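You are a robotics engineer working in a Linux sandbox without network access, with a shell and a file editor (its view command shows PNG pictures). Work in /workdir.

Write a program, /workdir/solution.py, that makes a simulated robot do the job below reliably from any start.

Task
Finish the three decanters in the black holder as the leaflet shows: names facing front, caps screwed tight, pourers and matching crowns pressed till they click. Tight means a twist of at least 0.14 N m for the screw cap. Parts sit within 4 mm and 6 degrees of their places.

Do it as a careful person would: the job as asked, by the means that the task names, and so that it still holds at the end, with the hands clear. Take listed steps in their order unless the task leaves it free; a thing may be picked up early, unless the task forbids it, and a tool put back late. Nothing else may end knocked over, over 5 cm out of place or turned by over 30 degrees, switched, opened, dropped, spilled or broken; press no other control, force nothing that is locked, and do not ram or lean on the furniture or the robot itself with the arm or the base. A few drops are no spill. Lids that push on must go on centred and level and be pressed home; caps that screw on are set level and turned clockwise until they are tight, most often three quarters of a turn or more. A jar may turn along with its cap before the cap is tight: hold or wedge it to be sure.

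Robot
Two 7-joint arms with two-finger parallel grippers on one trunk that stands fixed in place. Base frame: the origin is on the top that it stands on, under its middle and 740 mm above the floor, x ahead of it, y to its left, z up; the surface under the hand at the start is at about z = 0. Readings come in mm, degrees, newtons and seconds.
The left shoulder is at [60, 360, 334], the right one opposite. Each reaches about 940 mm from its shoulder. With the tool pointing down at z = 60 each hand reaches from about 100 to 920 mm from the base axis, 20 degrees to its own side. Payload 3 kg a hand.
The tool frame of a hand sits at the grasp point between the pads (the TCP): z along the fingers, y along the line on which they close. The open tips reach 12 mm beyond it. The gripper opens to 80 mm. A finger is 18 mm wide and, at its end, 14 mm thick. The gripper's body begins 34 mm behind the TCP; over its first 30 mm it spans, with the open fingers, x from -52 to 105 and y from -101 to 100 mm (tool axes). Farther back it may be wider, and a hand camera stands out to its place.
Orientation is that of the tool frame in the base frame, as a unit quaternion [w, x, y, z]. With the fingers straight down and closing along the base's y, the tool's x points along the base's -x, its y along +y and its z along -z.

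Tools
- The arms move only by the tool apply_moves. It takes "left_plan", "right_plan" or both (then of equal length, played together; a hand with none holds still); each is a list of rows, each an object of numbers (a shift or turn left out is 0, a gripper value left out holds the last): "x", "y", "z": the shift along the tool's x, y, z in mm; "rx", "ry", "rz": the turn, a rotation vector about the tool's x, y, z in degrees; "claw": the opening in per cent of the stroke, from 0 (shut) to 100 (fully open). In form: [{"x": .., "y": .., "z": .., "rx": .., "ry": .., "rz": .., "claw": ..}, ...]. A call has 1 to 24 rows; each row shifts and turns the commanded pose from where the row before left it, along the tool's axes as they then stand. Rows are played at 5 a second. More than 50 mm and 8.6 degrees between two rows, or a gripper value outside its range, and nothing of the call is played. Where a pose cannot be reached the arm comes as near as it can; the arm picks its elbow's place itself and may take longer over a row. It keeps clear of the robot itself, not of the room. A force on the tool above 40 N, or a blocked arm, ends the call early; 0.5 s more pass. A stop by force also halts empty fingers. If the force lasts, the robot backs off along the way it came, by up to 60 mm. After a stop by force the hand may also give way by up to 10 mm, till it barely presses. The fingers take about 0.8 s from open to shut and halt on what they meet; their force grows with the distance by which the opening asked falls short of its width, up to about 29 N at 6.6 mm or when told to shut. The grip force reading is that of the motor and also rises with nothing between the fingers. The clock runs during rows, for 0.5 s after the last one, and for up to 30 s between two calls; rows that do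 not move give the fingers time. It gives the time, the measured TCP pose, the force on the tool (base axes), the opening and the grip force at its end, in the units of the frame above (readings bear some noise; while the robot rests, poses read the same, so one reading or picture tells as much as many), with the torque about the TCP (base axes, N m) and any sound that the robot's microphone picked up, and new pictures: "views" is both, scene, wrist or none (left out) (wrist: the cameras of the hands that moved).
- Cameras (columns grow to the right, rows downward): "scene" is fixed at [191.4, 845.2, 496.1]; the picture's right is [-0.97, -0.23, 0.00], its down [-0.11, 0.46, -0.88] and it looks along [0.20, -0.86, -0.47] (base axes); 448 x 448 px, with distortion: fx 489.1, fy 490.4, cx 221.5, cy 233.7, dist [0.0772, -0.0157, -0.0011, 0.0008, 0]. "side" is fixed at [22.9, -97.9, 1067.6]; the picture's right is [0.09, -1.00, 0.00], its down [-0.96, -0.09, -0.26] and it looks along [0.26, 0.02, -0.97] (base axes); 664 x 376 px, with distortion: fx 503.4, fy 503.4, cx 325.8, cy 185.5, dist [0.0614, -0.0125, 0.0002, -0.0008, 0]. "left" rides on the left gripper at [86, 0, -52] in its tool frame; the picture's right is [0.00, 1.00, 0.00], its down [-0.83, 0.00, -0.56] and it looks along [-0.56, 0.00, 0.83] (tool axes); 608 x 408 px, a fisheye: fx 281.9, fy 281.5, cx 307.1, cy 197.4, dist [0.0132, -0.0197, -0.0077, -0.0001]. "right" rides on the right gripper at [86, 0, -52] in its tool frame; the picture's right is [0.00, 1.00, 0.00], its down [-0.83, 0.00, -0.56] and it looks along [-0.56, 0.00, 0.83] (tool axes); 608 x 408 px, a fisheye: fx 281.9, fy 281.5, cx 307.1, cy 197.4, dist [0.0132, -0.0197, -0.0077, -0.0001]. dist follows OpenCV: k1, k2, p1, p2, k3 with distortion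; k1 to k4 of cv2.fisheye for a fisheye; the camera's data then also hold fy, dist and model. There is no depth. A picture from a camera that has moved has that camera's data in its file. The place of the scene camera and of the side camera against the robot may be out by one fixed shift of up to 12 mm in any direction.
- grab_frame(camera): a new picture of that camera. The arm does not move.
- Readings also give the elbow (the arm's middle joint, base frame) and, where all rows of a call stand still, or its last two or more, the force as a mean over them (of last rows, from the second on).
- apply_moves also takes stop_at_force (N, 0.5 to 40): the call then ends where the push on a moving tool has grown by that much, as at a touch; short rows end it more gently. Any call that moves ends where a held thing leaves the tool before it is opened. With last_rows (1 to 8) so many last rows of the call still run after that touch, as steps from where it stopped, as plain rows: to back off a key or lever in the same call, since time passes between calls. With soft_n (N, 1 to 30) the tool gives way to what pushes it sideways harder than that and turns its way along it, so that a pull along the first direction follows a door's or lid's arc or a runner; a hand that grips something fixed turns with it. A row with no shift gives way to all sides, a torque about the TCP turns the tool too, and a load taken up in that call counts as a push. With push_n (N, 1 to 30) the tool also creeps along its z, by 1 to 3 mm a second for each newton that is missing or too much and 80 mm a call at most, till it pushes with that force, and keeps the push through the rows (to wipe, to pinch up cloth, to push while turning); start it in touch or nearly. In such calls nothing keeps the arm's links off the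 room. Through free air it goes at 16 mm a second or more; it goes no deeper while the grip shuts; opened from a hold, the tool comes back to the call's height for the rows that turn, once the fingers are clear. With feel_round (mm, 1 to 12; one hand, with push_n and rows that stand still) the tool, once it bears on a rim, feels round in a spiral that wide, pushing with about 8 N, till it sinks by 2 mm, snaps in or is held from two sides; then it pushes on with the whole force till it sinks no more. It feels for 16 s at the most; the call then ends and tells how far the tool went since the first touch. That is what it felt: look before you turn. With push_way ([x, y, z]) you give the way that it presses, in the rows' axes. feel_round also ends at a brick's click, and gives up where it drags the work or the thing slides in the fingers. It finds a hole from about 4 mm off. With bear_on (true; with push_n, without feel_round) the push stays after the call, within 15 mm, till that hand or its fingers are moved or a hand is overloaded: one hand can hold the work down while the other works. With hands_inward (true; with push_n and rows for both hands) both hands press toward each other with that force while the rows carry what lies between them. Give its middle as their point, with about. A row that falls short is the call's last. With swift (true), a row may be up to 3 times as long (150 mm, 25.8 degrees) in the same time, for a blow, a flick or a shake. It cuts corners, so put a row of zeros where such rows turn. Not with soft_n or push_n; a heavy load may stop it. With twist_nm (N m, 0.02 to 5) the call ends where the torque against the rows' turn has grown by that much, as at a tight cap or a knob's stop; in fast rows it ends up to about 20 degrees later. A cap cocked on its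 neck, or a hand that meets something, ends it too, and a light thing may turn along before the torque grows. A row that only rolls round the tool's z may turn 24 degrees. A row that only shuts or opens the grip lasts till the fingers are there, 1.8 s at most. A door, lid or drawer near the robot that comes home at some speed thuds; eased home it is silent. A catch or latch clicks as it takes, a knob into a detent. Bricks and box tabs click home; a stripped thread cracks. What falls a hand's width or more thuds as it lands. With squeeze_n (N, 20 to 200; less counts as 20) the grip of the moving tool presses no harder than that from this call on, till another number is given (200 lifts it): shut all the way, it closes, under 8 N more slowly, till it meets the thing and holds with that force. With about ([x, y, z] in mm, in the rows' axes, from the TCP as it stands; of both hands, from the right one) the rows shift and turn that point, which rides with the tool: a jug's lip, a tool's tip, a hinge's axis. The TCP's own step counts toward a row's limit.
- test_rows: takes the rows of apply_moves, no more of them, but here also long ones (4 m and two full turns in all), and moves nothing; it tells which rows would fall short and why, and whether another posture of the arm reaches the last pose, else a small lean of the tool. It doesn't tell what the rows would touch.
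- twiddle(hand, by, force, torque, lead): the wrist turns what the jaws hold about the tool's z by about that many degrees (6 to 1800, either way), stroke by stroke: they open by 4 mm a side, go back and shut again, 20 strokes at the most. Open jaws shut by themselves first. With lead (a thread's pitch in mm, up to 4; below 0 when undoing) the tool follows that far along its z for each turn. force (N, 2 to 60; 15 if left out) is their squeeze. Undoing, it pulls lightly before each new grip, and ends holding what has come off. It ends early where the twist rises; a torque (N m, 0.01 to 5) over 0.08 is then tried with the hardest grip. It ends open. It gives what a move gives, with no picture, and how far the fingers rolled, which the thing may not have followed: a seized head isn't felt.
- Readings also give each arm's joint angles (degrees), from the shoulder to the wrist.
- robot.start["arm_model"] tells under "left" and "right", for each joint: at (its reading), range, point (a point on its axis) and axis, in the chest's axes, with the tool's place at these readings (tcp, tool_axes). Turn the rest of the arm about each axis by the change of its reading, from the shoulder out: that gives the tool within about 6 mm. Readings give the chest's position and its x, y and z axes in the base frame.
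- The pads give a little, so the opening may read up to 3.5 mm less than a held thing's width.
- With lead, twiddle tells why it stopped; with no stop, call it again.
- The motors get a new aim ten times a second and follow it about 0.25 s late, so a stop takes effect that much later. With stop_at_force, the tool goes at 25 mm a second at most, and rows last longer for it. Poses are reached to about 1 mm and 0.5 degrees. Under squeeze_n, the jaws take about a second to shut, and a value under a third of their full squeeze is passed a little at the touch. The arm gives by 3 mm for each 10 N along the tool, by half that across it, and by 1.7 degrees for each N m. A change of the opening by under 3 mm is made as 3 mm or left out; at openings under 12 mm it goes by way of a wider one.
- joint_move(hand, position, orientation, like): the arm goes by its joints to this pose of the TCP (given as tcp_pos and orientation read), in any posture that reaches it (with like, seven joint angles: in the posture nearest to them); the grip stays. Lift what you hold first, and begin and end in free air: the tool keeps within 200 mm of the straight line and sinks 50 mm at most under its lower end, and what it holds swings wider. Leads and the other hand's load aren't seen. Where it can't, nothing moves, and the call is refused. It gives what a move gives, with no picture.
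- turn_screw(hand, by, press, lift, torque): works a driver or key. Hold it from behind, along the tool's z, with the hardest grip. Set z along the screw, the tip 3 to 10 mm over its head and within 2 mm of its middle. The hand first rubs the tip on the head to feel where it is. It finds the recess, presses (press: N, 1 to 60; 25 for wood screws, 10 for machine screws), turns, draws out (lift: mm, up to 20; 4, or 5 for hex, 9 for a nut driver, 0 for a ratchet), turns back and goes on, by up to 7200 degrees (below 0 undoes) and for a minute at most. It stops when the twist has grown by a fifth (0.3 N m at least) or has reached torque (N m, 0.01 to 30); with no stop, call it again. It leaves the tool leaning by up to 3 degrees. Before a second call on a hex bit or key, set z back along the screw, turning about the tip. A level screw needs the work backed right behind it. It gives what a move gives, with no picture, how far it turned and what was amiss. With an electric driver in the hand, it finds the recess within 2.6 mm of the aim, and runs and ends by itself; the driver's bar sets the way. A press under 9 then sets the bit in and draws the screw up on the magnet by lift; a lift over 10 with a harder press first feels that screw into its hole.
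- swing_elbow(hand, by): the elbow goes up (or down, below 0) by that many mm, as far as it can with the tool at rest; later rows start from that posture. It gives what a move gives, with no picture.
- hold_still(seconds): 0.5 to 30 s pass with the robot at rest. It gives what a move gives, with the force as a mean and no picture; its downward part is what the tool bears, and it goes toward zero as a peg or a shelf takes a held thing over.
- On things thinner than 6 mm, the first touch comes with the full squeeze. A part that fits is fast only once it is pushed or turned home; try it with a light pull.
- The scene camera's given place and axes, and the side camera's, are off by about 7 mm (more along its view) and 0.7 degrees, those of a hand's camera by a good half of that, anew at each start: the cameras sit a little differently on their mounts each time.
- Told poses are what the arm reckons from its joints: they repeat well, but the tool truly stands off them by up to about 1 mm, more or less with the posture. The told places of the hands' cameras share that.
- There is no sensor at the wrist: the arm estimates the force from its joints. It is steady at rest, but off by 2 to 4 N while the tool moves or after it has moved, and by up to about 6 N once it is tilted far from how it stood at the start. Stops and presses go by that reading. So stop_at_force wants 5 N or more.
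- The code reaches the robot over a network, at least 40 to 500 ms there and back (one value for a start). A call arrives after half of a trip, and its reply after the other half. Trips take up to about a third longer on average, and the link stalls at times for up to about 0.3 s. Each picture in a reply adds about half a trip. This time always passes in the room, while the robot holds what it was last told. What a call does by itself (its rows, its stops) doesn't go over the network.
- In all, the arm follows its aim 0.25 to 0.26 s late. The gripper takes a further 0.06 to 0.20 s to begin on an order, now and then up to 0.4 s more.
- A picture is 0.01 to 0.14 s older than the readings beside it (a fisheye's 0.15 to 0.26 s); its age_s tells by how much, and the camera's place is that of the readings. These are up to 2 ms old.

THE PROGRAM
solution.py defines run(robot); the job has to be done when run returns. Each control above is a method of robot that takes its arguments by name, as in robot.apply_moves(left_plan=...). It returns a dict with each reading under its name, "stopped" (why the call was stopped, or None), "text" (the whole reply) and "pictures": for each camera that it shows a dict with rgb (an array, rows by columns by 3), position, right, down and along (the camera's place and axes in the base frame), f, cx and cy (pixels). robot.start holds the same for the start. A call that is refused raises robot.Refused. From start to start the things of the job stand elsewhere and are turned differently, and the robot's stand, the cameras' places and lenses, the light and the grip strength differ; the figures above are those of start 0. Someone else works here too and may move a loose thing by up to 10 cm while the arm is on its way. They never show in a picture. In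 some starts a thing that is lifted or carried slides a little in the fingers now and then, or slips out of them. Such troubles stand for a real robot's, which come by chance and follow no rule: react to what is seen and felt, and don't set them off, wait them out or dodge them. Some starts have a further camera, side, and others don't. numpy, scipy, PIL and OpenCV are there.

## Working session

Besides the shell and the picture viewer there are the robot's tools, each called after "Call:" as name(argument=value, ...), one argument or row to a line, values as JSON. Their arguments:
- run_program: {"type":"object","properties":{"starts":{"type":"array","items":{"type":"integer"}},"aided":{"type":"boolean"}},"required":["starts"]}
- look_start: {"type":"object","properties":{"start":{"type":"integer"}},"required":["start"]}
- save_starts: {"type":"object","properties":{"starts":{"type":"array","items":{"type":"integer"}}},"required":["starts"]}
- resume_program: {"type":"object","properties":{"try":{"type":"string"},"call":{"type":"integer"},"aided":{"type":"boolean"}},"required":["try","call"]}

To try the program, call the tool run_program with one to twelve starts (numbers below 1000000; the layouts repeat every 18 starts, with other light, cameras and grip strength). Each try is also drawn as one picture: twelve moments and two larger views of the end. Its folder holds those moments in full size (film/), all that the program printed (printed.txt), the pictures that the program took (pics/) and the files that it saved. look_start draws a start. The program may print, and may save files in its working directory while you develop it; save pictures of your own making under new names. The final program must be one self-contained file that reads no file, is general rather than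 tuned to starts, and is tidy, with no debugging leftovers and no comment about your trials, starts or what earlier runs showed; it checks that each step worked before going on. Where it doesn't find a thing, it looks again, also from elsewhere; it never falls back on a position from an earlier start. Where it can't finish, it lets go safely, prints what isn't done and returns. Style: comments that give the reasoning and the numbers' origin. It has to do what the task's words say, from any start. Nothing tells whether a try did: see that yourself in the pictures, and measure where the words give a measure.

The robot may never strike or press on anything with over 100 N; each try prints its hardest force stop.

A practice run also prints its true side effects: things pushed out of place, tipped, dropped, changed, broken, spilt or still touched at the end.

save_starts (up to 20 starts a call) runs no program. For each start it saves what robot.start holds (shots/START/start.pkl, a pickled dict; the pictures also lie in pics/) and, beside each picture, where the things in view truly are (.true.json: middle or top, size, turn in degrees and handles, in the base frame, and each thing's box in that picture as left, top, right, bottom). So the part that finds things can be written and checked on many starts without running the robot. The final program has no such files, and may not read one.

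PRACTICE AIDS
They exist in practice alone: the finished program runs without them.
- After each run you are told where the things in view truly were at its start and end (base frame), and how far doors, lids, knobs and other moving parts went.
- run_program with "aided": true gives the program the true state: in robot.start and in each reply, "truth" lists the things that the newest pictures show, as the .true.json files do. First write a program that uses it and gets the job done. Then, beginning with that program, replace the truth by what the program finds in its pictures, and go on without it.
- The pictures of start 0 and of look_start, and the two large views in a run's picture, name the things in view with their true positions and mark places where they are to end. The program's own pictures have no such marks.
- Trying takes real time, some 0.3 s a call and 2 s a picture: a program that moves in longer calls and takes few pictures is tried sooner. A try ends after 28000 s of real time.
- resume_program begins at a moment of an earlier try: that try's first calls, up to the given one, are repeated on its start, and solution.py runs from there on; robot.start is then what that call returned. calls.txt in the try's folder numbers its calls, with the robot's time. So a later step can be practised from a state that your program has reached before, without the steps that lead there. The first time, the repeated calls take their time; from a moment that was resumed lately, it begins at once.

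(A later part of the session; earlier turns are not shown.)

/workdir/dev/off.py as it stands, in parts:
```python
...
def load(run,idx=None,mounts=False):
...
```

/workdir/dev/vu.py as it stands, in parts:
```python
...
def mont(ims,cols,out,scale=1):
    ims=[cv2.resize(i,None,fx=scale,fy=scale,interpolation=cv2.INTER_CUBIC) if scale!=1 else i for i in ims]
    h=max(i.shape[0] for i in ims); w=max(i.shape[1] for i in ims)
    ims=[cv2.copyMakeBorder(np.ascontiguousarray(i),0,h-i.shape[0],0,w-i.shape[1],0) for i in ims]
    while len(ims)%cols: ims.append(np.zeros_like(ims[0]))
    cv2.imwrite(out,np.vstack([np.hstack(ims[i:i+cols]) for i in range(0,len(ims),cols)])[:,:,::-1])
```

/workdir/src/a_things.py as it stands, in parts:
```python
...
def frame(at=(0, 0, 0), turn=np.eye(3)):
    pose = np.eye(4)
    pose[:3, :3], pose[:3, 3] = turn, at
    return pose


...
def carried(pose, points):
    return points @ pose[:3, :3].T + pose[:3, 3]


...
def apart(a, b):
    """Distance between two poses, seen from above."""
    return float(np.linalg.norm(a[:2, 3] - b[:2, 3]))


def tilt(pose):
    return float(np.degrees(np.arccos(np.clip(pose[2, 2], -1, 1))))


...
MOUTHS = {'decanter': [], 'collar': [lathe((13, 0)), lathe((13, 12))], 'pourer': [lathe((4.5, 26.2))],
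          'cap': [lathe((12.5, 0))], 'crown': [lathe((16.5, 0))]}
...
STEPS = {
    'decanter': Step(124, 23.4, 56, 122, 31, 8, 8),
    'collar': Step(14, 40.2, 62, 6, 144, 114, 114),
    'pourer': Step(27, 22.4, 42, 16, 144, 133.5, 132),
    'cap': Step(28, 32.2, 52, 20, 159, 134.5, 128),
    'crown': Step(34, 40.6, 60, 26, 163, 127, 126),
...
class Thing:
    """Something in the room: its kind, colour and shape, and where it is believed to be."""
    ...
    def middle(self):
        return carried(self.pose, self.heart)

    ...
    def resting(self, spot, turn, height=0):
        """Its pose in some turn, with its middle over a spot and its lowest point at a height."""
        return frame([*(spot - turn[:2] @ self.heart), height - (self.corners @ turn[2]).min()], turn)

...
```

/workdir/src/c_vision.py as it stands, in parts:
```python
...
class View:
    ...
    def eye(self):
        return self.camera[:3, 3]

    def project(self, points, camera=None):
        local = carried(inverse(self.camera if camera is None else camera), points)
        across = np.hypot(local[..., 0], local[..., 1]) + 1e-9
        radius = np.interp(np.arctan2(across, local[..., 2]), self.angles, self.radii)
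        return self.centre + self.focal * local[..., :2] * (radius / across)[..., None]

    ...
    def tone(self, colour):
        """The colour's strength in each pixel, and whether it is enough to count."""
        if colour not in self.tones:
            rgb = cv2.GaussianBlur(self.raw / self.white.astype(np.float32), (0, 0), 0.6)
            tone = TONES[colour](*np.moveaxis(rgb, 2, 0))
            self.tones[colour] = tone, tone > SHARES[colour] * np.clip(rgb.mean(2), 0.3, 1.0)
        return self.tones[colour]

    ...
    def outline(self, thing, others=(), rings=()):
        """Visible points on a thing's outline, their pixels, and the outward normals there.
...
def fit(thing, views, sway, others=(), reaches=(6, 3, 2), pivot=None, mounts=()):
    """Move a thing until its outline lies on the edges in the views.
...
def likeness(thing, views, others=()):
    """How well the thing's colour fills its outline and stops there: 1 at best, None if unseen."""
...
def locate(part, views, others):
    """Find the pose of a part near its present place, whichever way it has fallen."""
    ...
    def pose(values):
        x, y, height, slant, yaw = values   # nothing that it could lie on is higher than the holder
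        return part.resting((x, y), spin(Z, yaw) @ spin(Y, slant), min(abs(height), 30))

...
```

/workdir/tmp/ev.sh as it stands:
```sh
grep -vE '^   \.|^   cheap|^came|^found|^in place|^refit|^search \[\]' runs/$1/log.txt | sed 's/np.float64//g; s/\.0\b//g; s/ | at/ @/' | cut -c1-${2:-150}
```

View /workdir/tmp/a.png

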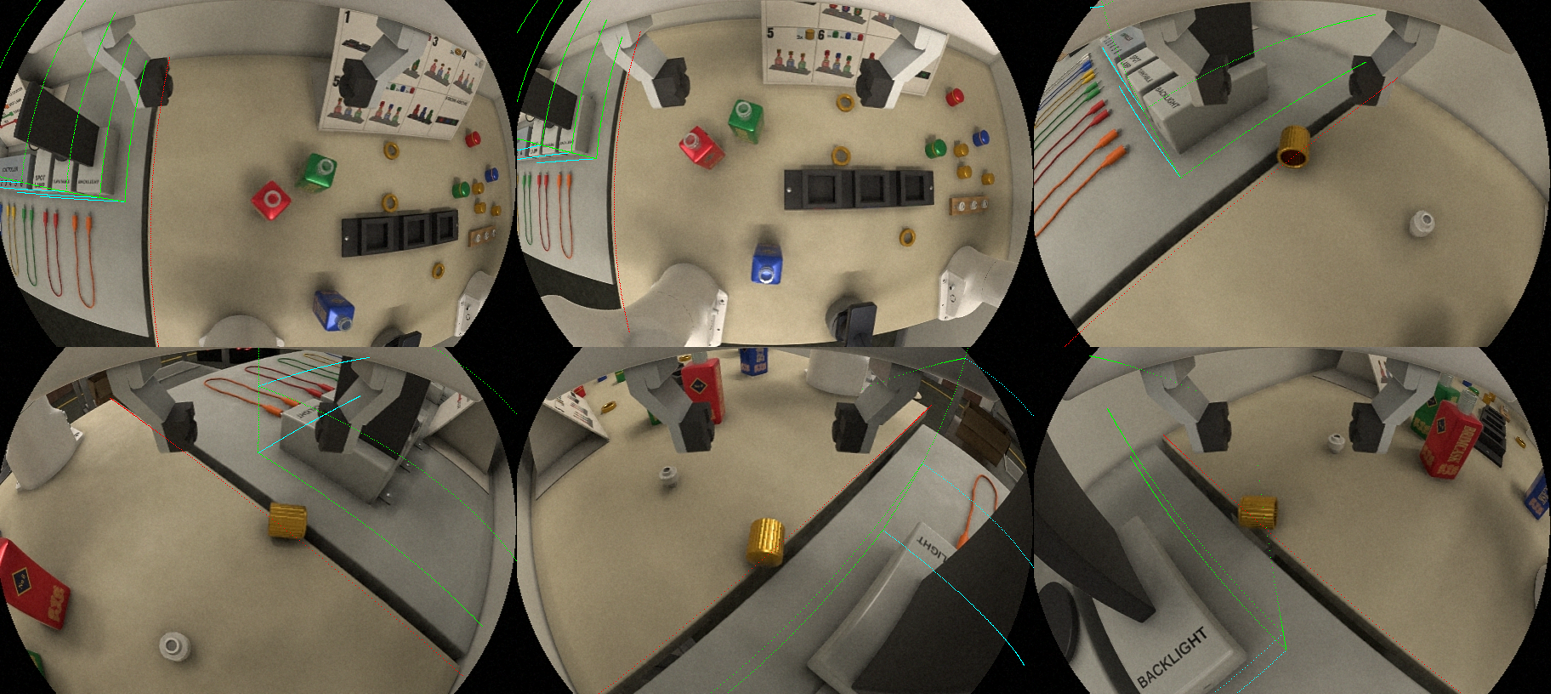

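```bash
cd /workdir; sh tmp/ev.sh 019_start12 150 | grep -v "^search" | tail -n +121 | grep -v "^touched" | head -60; echo ======; sh tmp/ev.sh 019_start11 150 | grep -v "^search\|^touched" | tail -n +60 | uniq -c | head -50
```

```text
examined pourer in 4 views: tilt 145 az 136 like 0.869895436835996 @ [499.8, 405.2, 17.7] true [500, 405, 13] yaw -102 tilt 0
pick pourer left yaw -44 lean 16 tilt 145 opening 38 @ [499.8, 405.2, 17.7] true [500, 405, 13] yaw -102 tilt 0
put down pourer at [500. 405.  16.] yaw 120 lean -30 tilt 100
examined pourer in 4 views: tilt 68 az 119 like 0.9708081797430762 @ [500.4, 405.6, 12.1] true [501, 405, 11] yaw 45 tilt 68
pick pourer left yaw -61 lean 20 tilt 68 opening 38 @ [500.4, 405.6, 12.1] true [501, 405, 11] yaw 45 tilt 68
put down pourer at [503. 403.  19.] yaw -30 lean -48 tilt 0
examined pourer in 4 views: tilt 146 az 137 like 0.8292762068772722 @ [500.6, 405.5, 17.5] true [501, 405, 13] yaw 93 tilt 0
SETBACK the pourer does not stand up
pick pourer left yaw -43 lean 16 tilt 146 opening 38 @ [500.6, 405.5, 17.5] true [501, 405, 13] yaw 93 tilt 0
put down pourer at [500. 405.  16.] yaw 120 lean -33 tilt 97
examined pourer in 4 views: tilt 90 az 119 like 0.9344271731333785 @ [498, 409.8, 12.2] true [499, 409, 12] yaw -150 tilt 90
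pick pourer left yaw -61 lean 28 tilt 90 opening 38 @ [498, 409.8, 12.2] true [499, 409, 12] yaw -150 tilt 90
put down pourer at [507. 409.  20.] yaw 30 lean -51 tilt 11
examined pourer in 4 views: tilt 151 az 174 like 0.8469049467593922 @ [502.6, 406.6, 17.8] true [503, 406, 13] yaw -4 tilt 0
pick pourer left yaw -6 lean 8 tilt 151 opening 38 @ [502.6, 406.6, 17.8] true [503, 406, 13] yaw -4 tilt 0
put down pourer at [500. 405.  16.] yaw 120 lean -42 tilt 101
examined pourer in 4 views: tilt 90 az 118 like 0.915893113458496 @ [498.6, 412.9, 12.1] true [499, 412, 12] yaw -151 tilt 90
pick pourer left yaw -62 lean 28 tilt 90 opening 38 @ [498.6, 412.9, 12.1] true [499, 412, 12] yaw -151 tilt 90
put down pourer at [507. 409.  21.] yaw 30 lean -51 tilt 11
examined pourer in 4 views: tilt 145 az 132 like 0.8564264441101074 @ [502, 406.4, 17.9] true [502, 406, 13] yaw -139 tilt 0
pick pourer left yaw -48 lean 16 tilt 145 opening 38 @ [502, 406.4, 17.9] true [502, 406, 13] yaw -139 tilt 0
put down pourer at [500. 450.  16.] yaw 120 lean -30 tilt 99
examined pourer in 4 views: tilt 68 az 122 like 0.9497024135305013 @ [496.5, 449.1, 12.1] true [497, 448, 11] yaw 26 tilt 68
pick pourer left yaw 122 lean -36 tilt 68 opening 38 @ [496.5, 449.1, 12.1] true [497, 448, 11] yaw 26 tilt 68
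put down pourer at [502. 405.  21.] yaw 180 lean 27 tilt 5
examined pourer in 4 views: tilt 152 az 151 like 0.8761126115707855 @ [501.3, 405.1, 17.6] true [502, 405, 13] yaw 73 tilt 0
SETBACK the pourer does not stand up
pick pourer left yaw -29 lean 16 tilt 152 opening 38 @ [501.3, 405.1, 17.6] true [502, 405, 13] yaw 73 tilt 0
put down pourer at [500. 405.  16.] yaw 120 lean -36 tilt 100
examined pourer in 4 views: tilt 91 az 121 like 0.934563932599217 @ [488.2, 407.4, 12.1] true [489, 406, 12] yaw -151 tilt 90
pick pourer left yaw -59 lean 28 tilt 91 opening 38 @ [488.2, 407.4, 12.1] true [489, 406, 12] yaw -151 tilt 90
put down pourer at [463. 405.  21.] yaw -0 lean -51 tilt 12
examined pourer in 4 views: tilt 0 az 0 like 0.851786050346083 @ [457.6, 404.2, 13.1] true [458, 404, 13] yaw -120 tilt 0
pick pourer left yaw 5 lean -5 tilt 0 opening 42 @ [457.6, 404.2, 13.1] true [458, 404, 13] yaw -120 tilt 0
DROP pourer from [504. 404.  92.]
examined pourer in 4 views: tilt 69 az -174 like 0.9653981928488192 @ [484.4, 402.4, 12] true [485, 402, 11] yaw -98 tilt 68
pick pourer left yaw 6 lean 8 tilt 69 opening 38 @ [484.4, 402.4, 12] true [485, 402, 11] yaw -98 tilt 68
put down pourer at [457. 405.  20.] yaw -0 lean -51 tilt 10
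examined pourer in 4 views: tilt 0 az 0 like 0.84684746845344 @ [457.2, 405.3, 13.1] true [458, 405, 13] yaw -124 tilt 0
pick pourer left yaw 5 lean -5 tilt 0 opening 42 @ [457.2, 405.3, 13.1] true [458, 405, 13] yaw -124 tilt 0
RECOVERED @ [457.6, 404.6, 60] true [458, 404, 60] yaw -124 tilt 0
put down pourer at [455. 405.  28.] yaw 0 lean -6 tilt 1
examined pourer in 4 views: tilt 144 az 131 like 0.8565713621263529 @ [454.7, 405.3, 17.9] true [455, 405, 13] yaw -128 tilt 0
pick green crown left yaw 120 lean -0 tilt 0 opening 60 @ [387.7, -227.8, 23.5] true [388, -228, 24] yaw -67 tilt 0
DROP green crown from [ 387. -225.  115.]
examined green crown in 4 views: tilt 179 az -77 like 0.9715079412970198 @ [398.9, -42.3, 23.5] true [399, -42, 24] yaw -84 tilt 180
pick green crown left yaw 133 lean 24 tilt 179 opening 56 @ [398.9, -42.3, 23.5] true [399, -42, 24] yaw -84 tilt 180
put down green crown at [ 410. -134.   28.] yaw 90 lean -48 tilt 108
examined green crown in 4 views: tilt 89 az -92 like 0.9352802936397541 @ [415, -123.4, 21.2] true [414, -124, 21] yaw 179 tilt 90
pick green crown right yaw 88 lean 28 tilt 89 opening 56 @ [415, -123.4, 21.2] true [414, -124, 21] yaw 179 tilt 90
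put down green crown at [143. 137.  30.] yaw 30 lean -54 tilt 7
examined green crown in 4 views: tilt 0 az 0 like 0.8980447407272125 @ [143, 137, 23.5] true [142, 137, 24] yaw 57 tilt 0
pick green crown right yaw 55 lean -15 tilt 0 opening 60 @ [143, 137, 23.5] true [142, 137, 24] yaw 57 tilt 0
RECOVERED @ [142.9, 136.7, 70.6] true [143, 138, 71] yaw 57 tilt 0
put down green crown at [140. 135.  36.] yaw 30 lean -15 tilt 0
examined green crown in 4 views: tilt 0 az 0 like 0.8982604091592605 @ [141.3, 134.9, 23.5] true [141, 135, 24] yaw 32 tilt 0
pick cap left yaw -141 lean 28 tilt 90 opening 48 @ [481.4, 558.7, 16.7] true [481, 558, 16] yaw -52 tilt 91
struck out pourer 0.00 @ [454.7, 405.3, 17.9] true [455, 405, 13] yaw -128 tilt 0
SETBACK something has been moved near the cap
examined pourer in 4 views: tilt 141 az 143 like 0.8843127232640422 @ [455.3, 405.2, 17.2] true [455, 405, 13] yaw -128 tilt 0
======
```

```bash
cd /workdir; grep -n -B6 "refused" runs/019_start11/log.txt | cut -c1-260 | head -40; grep -n -B3 -A3 "stopped in row 8 (left hand): the force on the tool passed" runs/019_start12/log.txt | cut -c1-420; grep -n -i "refus" runs/019_start11/calls.txt | head -3 | cut -c1-600
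```

```text
280-   . #267 557 r joint   at [233.5, 111.3, 269.9] j [65, -3, 5, 132, 0, 51, -50] F [0.7, -1.6, 1.8] T [0.23, 0.2, 0.02] w 80.1  {'LIKE': [71.0, -3.0, -1.0, 132.0, -0.0, 51.0, -50.0]}
281-   . view 48 real 421 s
282-   . #270 562 r joint   at [479.1, -64.4, 537.1] j [32, -20, 3, 116, 0, 64, -25] F [-0.9, 0.5, -0.3] T [-0.01, -0.17, -0.12] w 80.1  
283-   . #271 564 r joint   at [439.0, -359.8, 784.6] j [0, -37, 0, 100, 0, 77, 0] F [-0.4, -0.6, 0.8] T [0.24, -0.03, -0.01] w 80.1  
284-   . #272 566 l joint   at [369.6, 315.9, 620.2] j [36, -52, -14, 123, -13, 88, 2] F [-0.2, -1.1, -0.8] T [0.28, -0.09, 0.27] w 46.2  
285-   . #273 568 l joint   at [292.0, 264.0, 433.8] j [67, -66, -26, 147, -24, 97, 2] F [0.2, -0.8, -1.8] T [0.23, 0.12, -0.1] w 46.2  
286:SETBACK joint_move was refused: it found no way there; nothing moved
--
341-   . #336 702 r joint   at [233.2, 111.2, 270.6] j [66, -4, 3, 132, 0, 51, -50] F [0.0, -0.8, 1.2] T [0.14, 0.05, 0.01] w 80.1  {'LIKE': [71.0, -3.0, -1.0, 132.0, -0.0, 51.0, -50.0]}
342-   . view 61 real 505 s
343-   . #339 706 r joint   at [480.2, -67.1, 538.8] j [32, -20, 2, 116, 0, 64, -25] F [-1.0, -0.4, 1.0] T [0.04, 0.11, -0.05] w 80.1  
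344-   . #340 709 r joint   at [440.3, -359.2, 784.0] j [0, -37, 0, 100, 0, 77, 0] F [-0.2, -1.4, 1.4] T [0.13, -0.01, -0.15] w 80.1  
345-   . #341 711 l joint   at [370.1, 315.1, 619.6] j [36, -52, -14, 123, -13, 88, 2] F [-1.5, -2.1, -1.6] T [0.27, -0.3, 0.19] w 46.2  
346-   . #342 713 l joint   at [292.4, 263.7, 433.6] j [68, -66, -26, 147, -24, 97, 1] F [0.5, -0.8, -1.4] T [0.23, 0.05, 0.05] w 46.2  
347:SETBACK joint_move was refused: it found no way there; nothing moved
--
403-   . #405 860 r joint   at [233.3, 111.3, 269.6] j [68, -3, 2, 132, 0, 51, -50] F [-0.7, -1.5, 1.7] T [0.16, 0.08, -0.05] w 80.1  
404-   . view 74 real 608 s
405-   . #408 865 r joint   at [479.6, -65.6, 538.5] j [33, -20, 2, 116, 0, 64, -25] F [0.6, -0.4, 1.0] T [-0.02, 0.13, -0.06] w 80.1  
406-   . #409 867 r joint   at [439.5, -359.8, 783.9] j [0, -37, 0, 100, 0, 77, 0] F [0.9, -1.7, 1.3] T [0.29, 0.28, -0.16] w 80.1  
407-   . #410 870 l joint   at [369.9, 316.1, 620.1] j [35, -52, -14, 123, -13, 88, 2] F [0.6, -1.0, -0.9] T [0.36, -0.1, 0.19] w 46.2  
408-   . #411 872 l joint   at [291.9, 264.3, 434.3] j [68, -66, -26, 147, -24, 98, 2] F [1.2, -0.9, -0.5] T [0.29, 0.03, 0.0] w 46.2  
409:SETBACK joint_move was refused: it found no way there; nothing moved
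--
464-   . #474 1008 r joint   at [233.2, 112.0, 269.7] j [66, -3, 4, 132, 0, 51, -50] F [0.1, -0.7, 2.2] T [0.22, 0.05, -0.01] w 80.1  {'LIKE': [71.0, -3.0, -1.0, 132.0, -0.0, 51.0, -50.0]}
465-   . view 87 real 702 s
466-   . #477 1012 r joint   at [480.3, -65.9, 538.8] j [32, -20, 2, 116, 0, 64, -25] F [-1.5, -0.8, 0.5] T [0.05, -0.1, -0.23] w 80.1  
467-   . #478 1014 r joint   at [440.0, -360.2, 783.9] j [0, -37, 0, 100, 0, 77, 0] F [0.5, 0.4, 1.0] T [-0.01, 0.15, -0.2] w 80.1  
468-   . #479 1017 l joint   at [369.1, 315.9, 620.5] j [36, -52, -14, 123, -13, 88, 2] F [-0.4, -1.5, -0.7] T [0.44, -0.17, 0.32] w 46.2  
469-   . #480 1019 l joint   at [291.6, 264.3, 434.7] j [67, -66, -26, 147, -24, 97, 1] F [1.6, -0.5, -1.8] T [0.21, 0.01, 0.12] w 46.2  
470:SETBACK joint_move was refused: it found no way there; nothing moved
--
525-   . #543 1156 r joint   at [233.8, 110.9, 270.0] j [67, -3, 3, 132, 0, 51, -50] F [-1.4, -1.4, 2.2] T [0.19, 0.02, 0.01] w 80.1  
526-   . view 100 real 799 s
527-   . #546 1162 r joint   at [479.9, -64.9, 537.3] j [33, -20, 2, 116, 0, 64, -25] F [-0.4, -1.0, 1.0] T [0.06, 0.18, 0.01] w 80.1  
528-   . #547 1164 r joint   at [439.2, -360.0, 783.6] j [0, -37, 0, 100, 0, 77, 0] F [-0.8, -0.7, 0.4] T [0.06, -0.02, -0.16] w 80.1  
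529-   . #548 1166 l joint   at [369.2, 315.7, 620.4] j [35, -52, -14, 123, -13, 88, 2] F [-0.4, -0.4, -0.7] T [0.19, -0.25, 0.05] w 46.2  
530-   . #549 1168 l joint   at [292.7, 264.6, 433.8] j [67, -66, -26, 147, -24, 97, 1] F [1.8, -1.9, -0.2] T [0.43, 0.06, 0.2] w 46.2  
531:SETBACK joint_move was refused: it found no way there; nothing moved
--
208-   . #194 372 l joint   at [501.9, 367.3, 50.2] j [-51, 30, 40, 136, 10, 38, -28] F [-2.0, -2.3, 0.7] T [0.05, -0.34, -0.01] w 22.4  
209-   . #195 374 l joint   at [498.1, 409.5, 80.1] j [-76, 28, 58, 152, -1, 8, -81] F [0.6, -1.2, -1.5] T [0.03, 0.01, -0.04] w 22.4  
210-   . #196 377 l apply 4x{x:5.4,z:12.1} {'stop_at_force': 9} at [498.4, 409.4, 26.6] j [-64, 36, 44, 150, -4, 1, -81] F [-0.8, 0.6, 1.5] T [-0.05, 0.01, -0.02] w 22.4  
211:   . #197 380 l apply 8x{x:0.8,z:1.7} {'stop_at_force': 6} at [498.4, 409.6, 14.9] j [-62, 37, 42, 149, -4, 0, -82] F [-0.9, 0.1, 1.3] T [-0.11, -0.01, -0.07] w 22.4 stopped in row 8 (left hand): the force on the tool passed its limit at 40 N (the readings are from after the stop); the commanded pose is now the measured one 
212-touched -0.2 | at [500.3, 405.4, 13.3] true [503.0, 402.0, 12.0] yaw 37.0 tilt 72
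213-   . #198 381 l apply 1x{x:-0.4,z:-0.9}  at [498.2, 409.6, 15.7] j [-62, 37, 42, 149, -4, 0, -82] F [-0.9, 0.2, 1.5] T [-0.1, -0.05, -0.04] w 22.4  
214-   . #199 382 l apply 1x{claw:np.float64(65.5)}  at [498.2, 409.6, 15.6] j [-62, 37, 42, 149, -4, 0, -82] F [-0.6, 0.2, 1.3] T [-0.11, -0.02, -0.05] w 52.4  
```

```bash
cd /workdir; cat tmp/t3.py; cat dev/truth.py | head -20; python3 - <<'E'
import re
for run in ('019_start11','019_start12'):
    L=open(f'/workdir/runs/{run}/log.txt').read().split('\n'); vs=[]
    out=[]
    for l in L:
        m=re.match(r'   \. view (\d+)',l)
        if m: vs.append(int(m[1]))
        m=re.match(r'examined (.*) in (\d+) views: tilt (\d+).*true (\[.*\]) yaw (\S+) tilt (\d+)',l)
        if m and int(m[2]): out.append((m[1],vs[-int(m[2]):][0],int(m[2]),int(m[3]),int(m[6])))
    print(run,len(out),out[:14])
E
```

```text
import sys; sys.path.insert(0,'dev')
from off import *
C=[('018_start8','pourer','pale',[16],[17,18,19]),('018_start8','pourer','pale',[21,22],[]),('018_start8','pourer','pale',[24,25],[26,27,28]),
('018_start8','cap','gold',[30,31],[]),('018_start8','cap','gold',[33,34],[35]),('018_start8','cap','gold',[37],[38]),('018_start8','crown','green',[40,41,42],[43,44,45,46]),
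('018_start8','decanter','red',[49,50],[]),('018_start8','collar','gold',[55,56,57],[]),
('018_start10','pourer','pale',[16],[17]),('018_start10','pourer','pale',[19,20],[21]),('018_start10','pourer','pale',[23,24],[25]),('018_start10','cap','gold',[27,28],[29,30,31,32]),
('018_start10','cap','gold',[37],[38,39,40,41]),('018_start10','crown','blue',[43,44,45],[46,47,48,49]),('018_start10','decanter','blue',[55],[]),('018_start10','collar','gold',[62,63,64],[]),('017_start1','crown','green',[64,65,66],[67])]
NM = {'decanter': '%s decanter', 'crown': '%s crown', 'cap': 'screw cap', 'collar': 'neck collar', 'pourer': 'pourer'}
ims=[]
for run,kind,col,far,near in C:
    arms,V=load(run,far+near,True)
    others=[Thing(k,c,p) for k,c,p in V[0].d['things']]
    ts=[t for v in V for t in v.truth if t['name']==NM[kind].replace('%s',col) and all(o.kind!=kind or np.linalg.norm(o.middle[:2]-t['centre'][:2])>12 for o in others)]
    t=ts[0]
    for ix in (far,far+near) if near else (far,):
        part=Thing(kind,col,frame([t['centre'][0]+5,t['centre'][1]-4,0])); W=[v for v in V if v.n in ix]
        t0=time.time(); locate(part,W,others)
        print(run[4:],kind,len(ix),'off',(part.middle-t['centre']).round(1),'h %.1f'%abs(part.vals[2]),'tilt',round(tilt(part.pose)),t['tilt'],'az',round(np.degrees(np.arctan2(part.pose[1,2],part.pose[0,2]))),t['yaw'],'mis %.2f like %.2f'%(part.misfit,likeness(part,W,others) or -9),'%.1fs'%(time.time()-t0))
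    for v in W[-2:]:
        o=v.outline(part,(),MOUTHS[kind])[1]; p=v.project(part.middle).astype(int); R=int(part.size*1.4*282/np.linalg.norm(part.middle-v.eye))
        raw=np.pad(v.raw,((200,200),(200,200),(0,0))); k=150/(2*R)
        im=cv2.resize(raw[p[1]-R+200:p[1]+R+200,p[0]-R+200:p[0]+R+200],(150,150),interpolation=cv2.INTER_CUBIC)
        for q in o: cv2.circle(im,tuple(((q-p+R+.5)*k).astype(int)),0,(255,0,255))
        ims.append(im)
mont(ims,9,'tmp/a.png',1.15)
import json,glob,numpy as np
def truth(s):
    out=[]
    for f in sorted(glob.glob(f'/workdir/shots/{s%18}/pics/*.true.json')):
        d=json.load(open(f)); d=d if isinstance(d,list) else d.get('things',d)
        for t in d:
            if not any(o['name']==t['name'] and np.linalg.norm(np.subtract(o['centre'],t['centre']))<5 for o in out): out.append(t)
    return out
019_start11 7 [('pourer', 19, 4, 69, 68), ('pourer', 24, 2, 146, 0), ('pourer', 27, 4, 91, 90), ('pourer', 32, 4, 0, 93), ('red crown', 137, 4, 90, 90), ('red crown', 142, 4, 0, 0), ('red crown', 147, 4, 0, 0)]
019_start12 47 [('pourer', 19, 4, 89, 90), ('pourer', 24, 4, 90, 90), ('pourer', 29, 4, 142, 0), ('pourer', 34, 4, 68, 68), ('pourer', 39, 4, 145, 0), ('pourer', 44, 4, 69, 68), ('pourer', 49, 4, 151, 0), ('pourer', 54, 4, 90, 90), ('pourer', 62, 4, 68, 68), ('pourer', 67, 4, 146, 0), ('pourer', 72, 4, 91, 90), ('pourer', 77, 4, 0, 0), ('pourer', 82, 4, 145, 0), ('cap', 90, 4, 90, 90)]
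```

```bash
cd /workdir; cat > tmp/cases.py <<'E'
import re,sys; sys.path.insert(0,'dev')
from off import *
def cases(runs=('019_start11','019_start12')):
    out=[]
    for run in runs:
        vs=[]
        for l in open(f'/workdir/runs/{run}/log.txt'):
            m=re.match(r'   \. view (\d+)',l)
            if m: vs.append(int(m[1]))
            m=re.match(r'examined (.*) in (\d+) views: tilt (\d+).*true (\[.*\]) yaw (\S+) tilt (\d+)',l)
            if m and int(m[2]):
                w=m[1].split(); kind=w[-1]; col=w[0] if len(w)>1 else {'pourer':'pale'}.get(kind,'gold')
                out.append(dict(run=run,kind=kind,col=col,views=vs[-int(m[2]):],got=int(m[3]),at=np.array(eval(m[4])),yaw=float(m[5]),tilt=int(m[6])))
    return out
def prep(c,off=(3,-2)):
    arms,V=load(c['run'],c['views'],True)
    others=[Thing(k,cc,p) for k,cc,p in V[0].d['things']]
    others=[o for o in others if o.kind!=c['kind'] or np.linalg.norm(o.middle[:2]-c['at'][:2])>30]
    return Thing(c['kind'],c['col'],frame([c['at'][0]+off[0],c['at'][1]+off[1],0])),V,others
def crop(v,part,img=None,draw=True,n=150):
    p=v.project(part.middle).astype(int); R=int(part.size*1.4*282/np.linalg.norm(part.middle-v.eye))
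    raw=np.pad(v.raw if img is None else img,((200,200),(200,200),(0,0))); k=n/(2*R)
    im=cv2.resize(raw[p[1]-R+200:p[1]+R+200,p[0]-R+200:p[0]+R+200],(n,n),interpolation=cv2.INTER_CUBIC)
    if draw:
        for q in v.outline(part,(),MOUTHS[part.kind])[1]: cv2.circle(im,tuple(((q-p+R+.5)*k).astype(int)),0,(255,0,255))
    return im[::-1,::-1]
E
cat > tmp/t5.py <<'E'
exec(open('tmp/cases.py').read())
C=[c for c in cases() if c['kind']=='pourer']
ims=[]
for c in [C[1],C[6],C[4],C[7]]:
    part,V,others=prep(c,(0,0))
    V=(V*2)[:4]
    for v in V: ims.append(crop(v,part,draw=False))
    for v in V: ims.append(crop(v,part,np.dstack([v.tone('pale')[1]*200]*3).astype(np.uint8),draw=c['tilt']==0))
mont(ims,8,'tmp/a.png',1.2)
E
python3 tmp/t5.py
```

```text
(no output)
```

View /workdir/tmp/a.png

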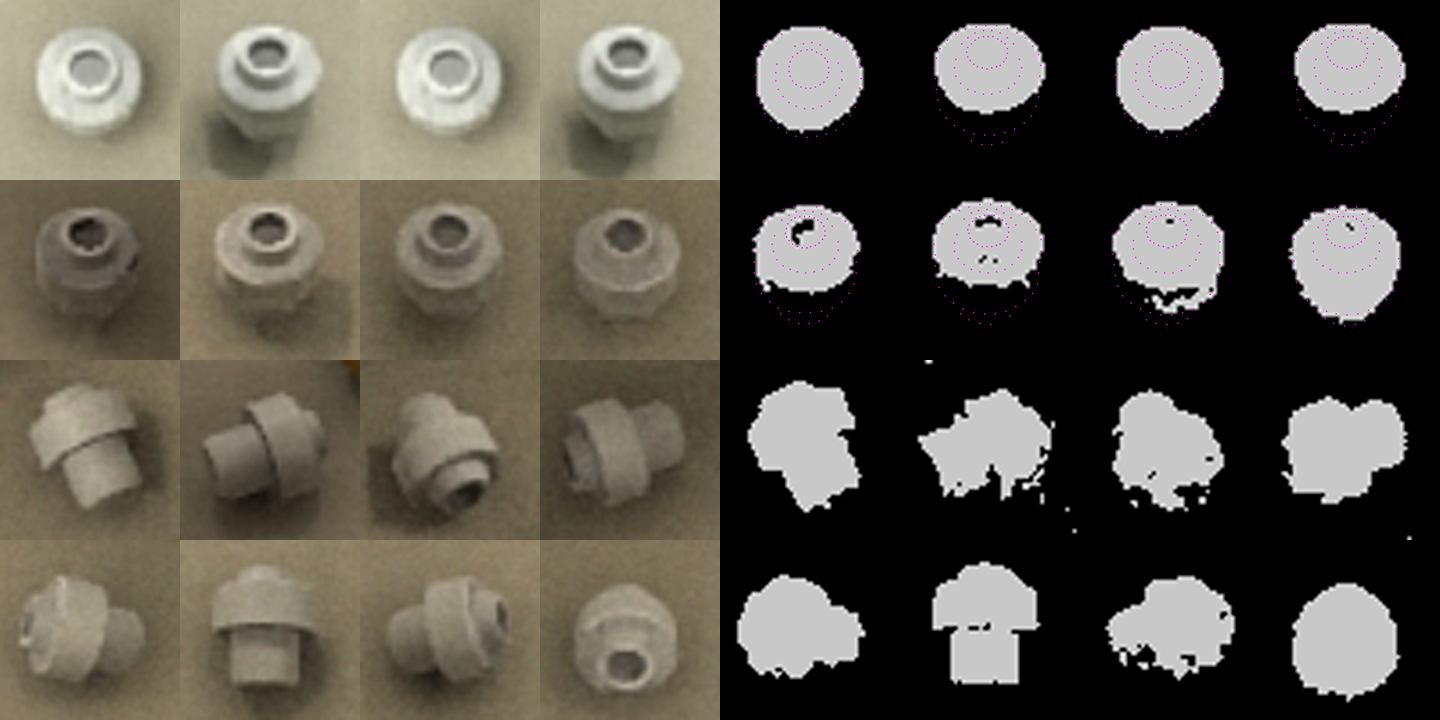

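```bash
cd /workdir; cat > tmp/t6.py <<'E'
exec(open('tmp/cases.py').read())
C=[c for c in cases() if c['kind']=='pourer']
for c in C[::2]+C[1:8:2]:
    part,V,others=prep(c)
    locate(part,V,others); p0=part.pose; t0=tilt(p0); h=abs(part.vals[2])
    n0=fit(part,V,(1.5,1.5,1,3,3,3),others,(4,3,2),frame(part.middle)); m0=len(part.miss); t1=tilt(part.pose); e0=(part.middle-c['at']).round(1)
    part.pose=part.resting(carried(p0,part.heart)[:2],np.eye(3))
    n1=fit(part,V,(3,3,0,0,0,0),others,(8,4,2)); m1=len(part.miss)
    print(c['run'][-2:],len(V),'true',c['tilt'],'sil',round(t0),'h %.1f'%h,'->',round(t1),n0,m0,e0,'upright',n1,m1,(part.middle-c['at']).round(1))
E
python3 tmp/t6.py
```

```text
11 4 true 68 sil 69 h 0.0 -> 67 285 363 [-0.3  0.2 -0.3] upright 181 349 [-0.1 -0.2  2.1]
11 4 true 90 sil 89 h 0.1 -> 91 218 318 [-0.9  0.1 -0.2] upright 173 333 [-1.6  1.   1.1]
12 4 true 90 sil 88 h 0.0 -> 90 237 330 [ 1.1  0.4 -0.8] upright 215 370 [0.7 0.9 1.1]
12 4 true 0 sil 145 h 3.5 -> 148 157 242 [ 0.3 -0.2  4.3] upright 362 424 [-0.5  0.3  0.1]
12 4 true 0 sil 141 h 3.5 -> 143 154 237 [ 0.8 -0.4  4.4] upright 364 424 [0.3 0.1 0.1]
12 4 true 0 sil 146 h 2.9 -> 150 146 230 [ 1.1 -1.   4.2] upright 374 426 [ 0.1 -0.2  0.1]
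12 4 true 68 sil 67 h 0.0 -> 67 313 387 [ 0.1 -0.4  0.5] upright 170 362 [-0.5 -0.7  2.1]
12 4 true 90 sil 89 h 0.1 -> 92 269 331 [-0.4  0.5 -0.5] upright 165 358 [-0.2  0.1  1.1]
12 4 true 0 sil 153 h 2.9 -> 157 158 242 [ 0.5 -0.1  4. ] upright 368 423 [-0.2  0.1  0.1]
12 4 true 0 sil 145 h 3.0 -> 149 156 238 [ 0.7 -0.3  4.3] upright 377 428 [-0.1  0.3  0.1]
12 4 true 0 sil 155 h 3.2 -> 158 162 236 [ 0.5 -0.6  4.4] upright 375 423 [0.2 0.1 0.1]
12 4 true 0 sil 149 h 3.4 -> 153 154 234 [0.  0.2 4.4] upright 373 429 [-0.6  0.5  0.1]
12 4 true 0 sil 147 h 3.1 -> 149 137 238 [ 0.1 -0.   4.3] upright 374 426 [-0.3  0.4  0.1]
12 4 true 0 sil 146 h 3.7 -> 148 159 233 [ 1.  -0.1  4.4] upright 379 432 [0.1 0.4 0.1]
12 4 true 0 sil 147 h 3.4 -> 151 161 240 [ 0.3 -1.1  4.5] upright 375 422 [-0.6 -0.   0.1]
12 4 true 0 sil 147 h 3.3 -> 148 140 227 [ 0.3 -0.4  4.1] upright 373 430 [-0.1  0.1  0.1]
12 4 true 0 sil 147 h 3.5 -> 153 153 235 [ 0.1 -0.6  4.1] upright 372 429 [-0.2 -0.2  0.1]
12 4 true 0 sil 150 h 3.1 -> 154 154 240 [ 0.8 -0.2  4.1] upright 366 427 [ 0.2 -0.1  0.1]
11 2 true 0 sil 162 h 5.0 -> 164 94 121 [2.2 1.2 7. ] upright 189 212 [0.1 0.1 0.1]
11 4 true 93 sil 151 h 6.4 -> 150 62 95 [ 2.3 24.1 14.7] upright 91 146 [ 2.5 21.8  6.1]
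12 4 true 90 sil 91 h 0.0 -> 91 272 325 [ 0.7  0.2 -0.5] upright 177 372 [ 1.  -0.6  1.1]
12 4 true 68 sil 69 h 0.2 -> 69 272 362 [-0.9  0.7  0.7] upright 202 364 [-1.6  1.2  2.1]
```

```bash
cd /workdir; cat > tmp/t7.py <<'E'
import sys; sys.path.insert(0,'dev')
from off import *
from collections import defaultdict
res=defaultdict(list)
for run in ('017_start3','017_start6','017_start7','017_start5'):
    arms,V=load(run,None,True)
    for v in V[14:]:
        th=[Thing(k,c,p) for k,c,p in v.d['things']]
        for d in th:
            if d.kind=='decanter' and 6<d.pose[2,3]<10 and abs(d.pose[0,3]-295)<5:
                st=[t for t in th if t.kind in STEPS and apart(t.pose,d.pose)<3 and t.pose[2,3]<140]
                if len(st)<5 and apart(v.tool,d.pose)<250 and not v.d['held']:
                    kind=list(STEPS)[len(st)]; col={'pourer':'pale','crown':d.colour}.get(kind,'gold')
                    p=Thing(kind,col,frame([*d.pose[:2,3],STEPS[kind].rest]))
                    s=likeness(p,[v],th)
                    if s is not None: res[kind].append(round(s,2))
for k,l in res.items(): print(k,len(l),sorted(l)[::-1][:14])
E
python3 tmp/t7.py; grep -h "^mounted\|^name" runs/017_start*/log.txt | sed 's/ |.*//' | awk '{printf "%s %s %.2f; ", $(NF>2?NF-2:1), "", $NF} END{print ""}' | fold -w 200
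```

```text
collar 43 [0.0, 0.0, 0.0, 0.0, 0.0, 0.0, 0.0, 0.0, 0.0, 0.0, 0.0, 0.0, 0.0, 0.0]
pourer 18 [0.5, 0.39, 0.39, 0.39, 0.38, 0.37, 0.35, 0.34, 0.33, 0.26, 0.25, 0.23, 0.23, 0.21]
cap 16 [0.22, 0.17, 0.12, 0.12, 0.11, 0.11, 0.11, 0.11, 0.1, 0.1, 0.09, 0.08, 0.07, 0.07]
crown 18 [0.04, 0.0, 0.0, 0.0, 0.0, 0.0, 0.0, 0.0, 0.0, 0.0, 0.0, 0.0, 0.0, 0.0]
name  0.70; decanter  0.93; name  1.25; decanter  0.95; name  0.70; decanter  0.91; collar  0.92; collar  1.00; collar  1.00; pourer  1.00; pourer  1.00; pourer  1.00; cap  1.00; cap  0.98; cap  1.00;
 name  1.08; decanter  0.95; name  1.12; decanter  0.99; name  1.15; decanter  0.98; collar  0.96; collar  1.00; collar  0.92; name  0.72; decanter  0.90; name  1.14; decanter  0.98; name  0.72; decan
ter  0.91; collar  0.92; collar  1.00; collar  0.96; pourer  0.92; pourer  0.83; pourer  0.96; cap  1.00; cap  1.00; cap  1.00; crown  0.93; crown  0.95; crown  0.98; name  0.73; decanter  0.91; name 
 1.20; decanter  0.99; name  0.71; decanter  0.97; collar  0.96; collar  0.92; collar  0.96; name  0.71; decanter  0.93; name  1.05; decanter  0.99; name  0.71; decanter  0.90; collar  1.00; collar  0
.96; collar  0.96; pourer  1.00; pourer  0.94; pourer  1.00; cap  1.00; cap  1.00; cap  1.00; crown  0.96; crown  0.95; crown  0.95; name  0.72; decanter  0.91; name  1.18; decanter  0.95; name  1.09;
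 decanter  0.98; collar  0.96; collar  0.96; collar  0.96; pourer  0.95; pourer  0.89; pourer  1.00; cap  1.00; cap  0.98; cap  1.00; crown  0.96; crown  0.94; crown  0.97; 
```

```bash
cd /workdir; grep -h "^in place" runs/01[789]*/log.txt | awk '{printf "%s ", $4}'; echo; cat tmp/plan.py | head -40; sed -n 262,283p runs/019_start11/log.txt | cut -c1-120; python3 - <<'E'
import pickle
s=pickle.load(open('/workdir/shots/11/start.pkl','rb')); print(s['arm_model']['left']['range'])
E
```

```text
0.70 0.77 0.81 0.76 0.77 0.85 
exec(open('dev/off.py').read())
def dbg(*a): pass
exec(open('tmp/why.py').read())
class Rob:
    Refused=Exception
def mk(s):
    r=Rob(); r.start=pickle.load(open(f'shots/{s}/start.pkl','rb')); J=Job(r); R=J.room; T=truth(s); R.unknown=[]
    c={-425:-40,-375:10,-325:60}[int(min(t['centre'][1] for t in T if t['name']=='pourer'))]
    R.holder=Thing('holder','black',frame((295,c,0))); R.rack=Thing('rack','wood',frame((245,c-330,0)))
    R.walls = [fixture(xs, ys, (0, 1500), R.holder.pose) for xs, ys in (((455, 500), (-900, 900)), ((-600, 500), (-650, -600)))]
    for t in T:
        n=t['name'].split(); p=t['centre']
        if n[-1]=='leaflet': R.leaflet=Thing('leaflet','pale',frame((p[0],p[1],0),spin(Z,t['yaw']+90))@frame((-96,0,0)))
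        else: R.loose.append(Thing(n[-1],n[0] if n[0] in COLOURS else 'pale' if n[0]=='pourer' else 'gold',frame((p[0],p[1],2*(n[0]=='pourer')),spin(Z,t['yaw']+90))))
    for a in R.arms: a.joints=a.rest; a.width=60
    return J,R
if __name__=='__main__':
  for s in map(int,sys.argv[1:]):
    J,R=mk(s); t0=time.time(); print('start',s)
    for kind,col in itertools.product(STEPS,COLOURS[::-1]):
        part=J.next_part(kind,col); t1=time.time()
        try: arm,yaw,lean,above=J.choose_grip(part,col)
        except Setback as e: print('  FAIL',part,part.pose[:2,3]); R.loose.remove(part); continue
        for o in R.arms:
            if o is not arm and o.joints is not o.rest:
                if R.route(o,o.joints,o.rest) is None: print('  NO REST'); why(R,o,o.rest)
                o.joints=o.rest
        w1=R.route(arm,arm.joints,above); (w1 is None) and why(R,arm,above); tool=J.grip_pose(part,yaw,lean); at=part.pose[:2,3].round()
        R.loose.remove(part); arm.held=part; arm.hold=inverse(tool)@part.pose; arm.width=STEPS[kind].width
        arm.joints=arm.chain.easiest(raised(tool,47),above)
        st,post,y2=J.approach(arm,kind,arm.hold,col); w2=R.route(arm,arm.joints,post[0],part,arm.hold); (w2 is None) and why(R,arm,post[0])
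        hs=lambda w: None if w is None else [int(arm.chain.forward(q)[0][2,3]) for q in w]
        if J.last[0]>2.5 or time.time()-t1>6 or w1 is None or w2 is None or 'v' in sys.argv[0]: print(f'  {part} {at} {arm.side[0]} yaw {yaw} lean {lean} {J.last} seat {st:.1f} {hs(w1)} {hs(w2)} {time.time()-t1:.0f}s')
        part.pose=J.seat(col,STEPS[kind].home); R.stacks[col].append(part); arm.held=None; arm.width=60
        arm.joints=arm.chain.easiest(raised(arm.chain.forward(post[-1])[0],20),post[-1])
    print('  ',round(time.time()-t0),'s')
   . #246 512 r joint   at [529.2, -44.1, 561.0] j [35, -10, -1, 103, 0, 67, 34] F [0.4, -0.3, 0.5] T [0.05, 0.23, -0.13
   . #247 515 r joint   at [294.3, 219.0, 269.9] j [66, 16, 2, 106, -1, 58, 68] F [-0.9, -1.2, 1.5] T [0.26, 0.06, 0.16]
   . view 44 real 393 s
   . #250 520 r joint   at [394.1, 173.6, 269.9] j [56, 17, 2, 105, -1, 58, -2] F [-1.6, -0.8, 1.5] T [0.03, -0.05, -0.0
   . #251 523 r joint   at [483.4, 111.6, 269.7] j [47, 18, 1, 104, 0, 58, -72] F [-1.1, -0.1, 1.4] T [0.11, -0.07, 0.1]
   . view 45 real 398 s
   . #254 527 r joint   at [580.2, -128.4, 562.7] j [23, -10, 1, 102, 0, 67, -36] F [-0.9, -1.2, -0.5] T [0.28, -0.06, -
   . #255 530 r joint   at [440.7, -359.2, 783.8] j [0, -37, 0, 99, 0, 77, 0] F [0.0, -1.4, 1.0] T [0.15, 0.0, -0.02] w 
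   . #256 532 l joint   at [535.5, 343.5, 529.1] j [3, -27, -1, 123, 0, 63, -58] F [-1.0, 0.0, -1.7] T [0.34, -0.26, 0.3
   . #257 534 l joint   at [482.4, 329.3, 269.6] j [6, -17, -2, 147, 0, 50, -116] F [0.6, -1.4, -1.5] T [0.4, 0.03, 0.25
   . view 46 real 405 s
search [('pourer', 0, [173.0, 155.0, 14.0]), ('pourer', 0, [385.0, -392.0, 14.0]), ('pourer', 0, [453.0, -412.0, 14.0]),
   . #260 543 l joint   at [309.8, 248.5, 347.4] j [7, -48, 13, 155, 11, 81, -63] F [2.0, -1.0, -2.8] T [0.44, 0.2, 0.16
   . #261 545 l joint   at [136.4, 234.9, 339.7] j [7, -78, 28, 163, 24, 113, -11] F [0.6, -2.0, -2.4] T [0.43, 0.04, 0.
   . view 47 real 415 s
   . #264 550 l joint   at [289.5, 220.9, 560.5] j [4, -57, 14, 131, 11, 95, -5] F [-0.7, -2.0, -2.0] T [0.44, -0.23, 0.
   . #265 552 l joint   at [440.6, 359.8, 784.0] j [0, -37, 0, 99, 0, 78, 0] F [-1.6, -1.2, -1.3] T [0.48, -0.39, 0.49] 
   . #266 554 r joint   at [480.5, -66.9, 538.8] j [35, -20, 0, 116, 0, 64, -25] F [-0.5, 0.1, 0.5] T [0.22, 0.19, -0.08
   . #267 557 r joint   at [233.5, 111.3, 269.9] j [65, -3, 5, 132, 0, 51, -50] F [0.7, -1.6, 1.8] T [0.23, 0.2, 0.02] w
   . view 48 real 421 s
   . #270 562 r joint   at [479.1, -64.4, 537.1] j [32, -20, 3, 116, 0, 64, -25] F [-0.9, 0.5, -0.3] T [-0.01, -0.17, -0
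   . #271 564 r joint   at [439.0, -359.8, 784.6] j [0, -37, 0, 100, 0, 77, 0] F [-0.4, -0.6, 0.8] T [0.24, -0.03, -0.01
[[-164.0, 164.0], [-99.0, 99.0], [-164.0, 164.0], [6.0, 174.0], [-164.0, 164.0], [-33.0, 179.0], [-209.0, 119.0]]
```

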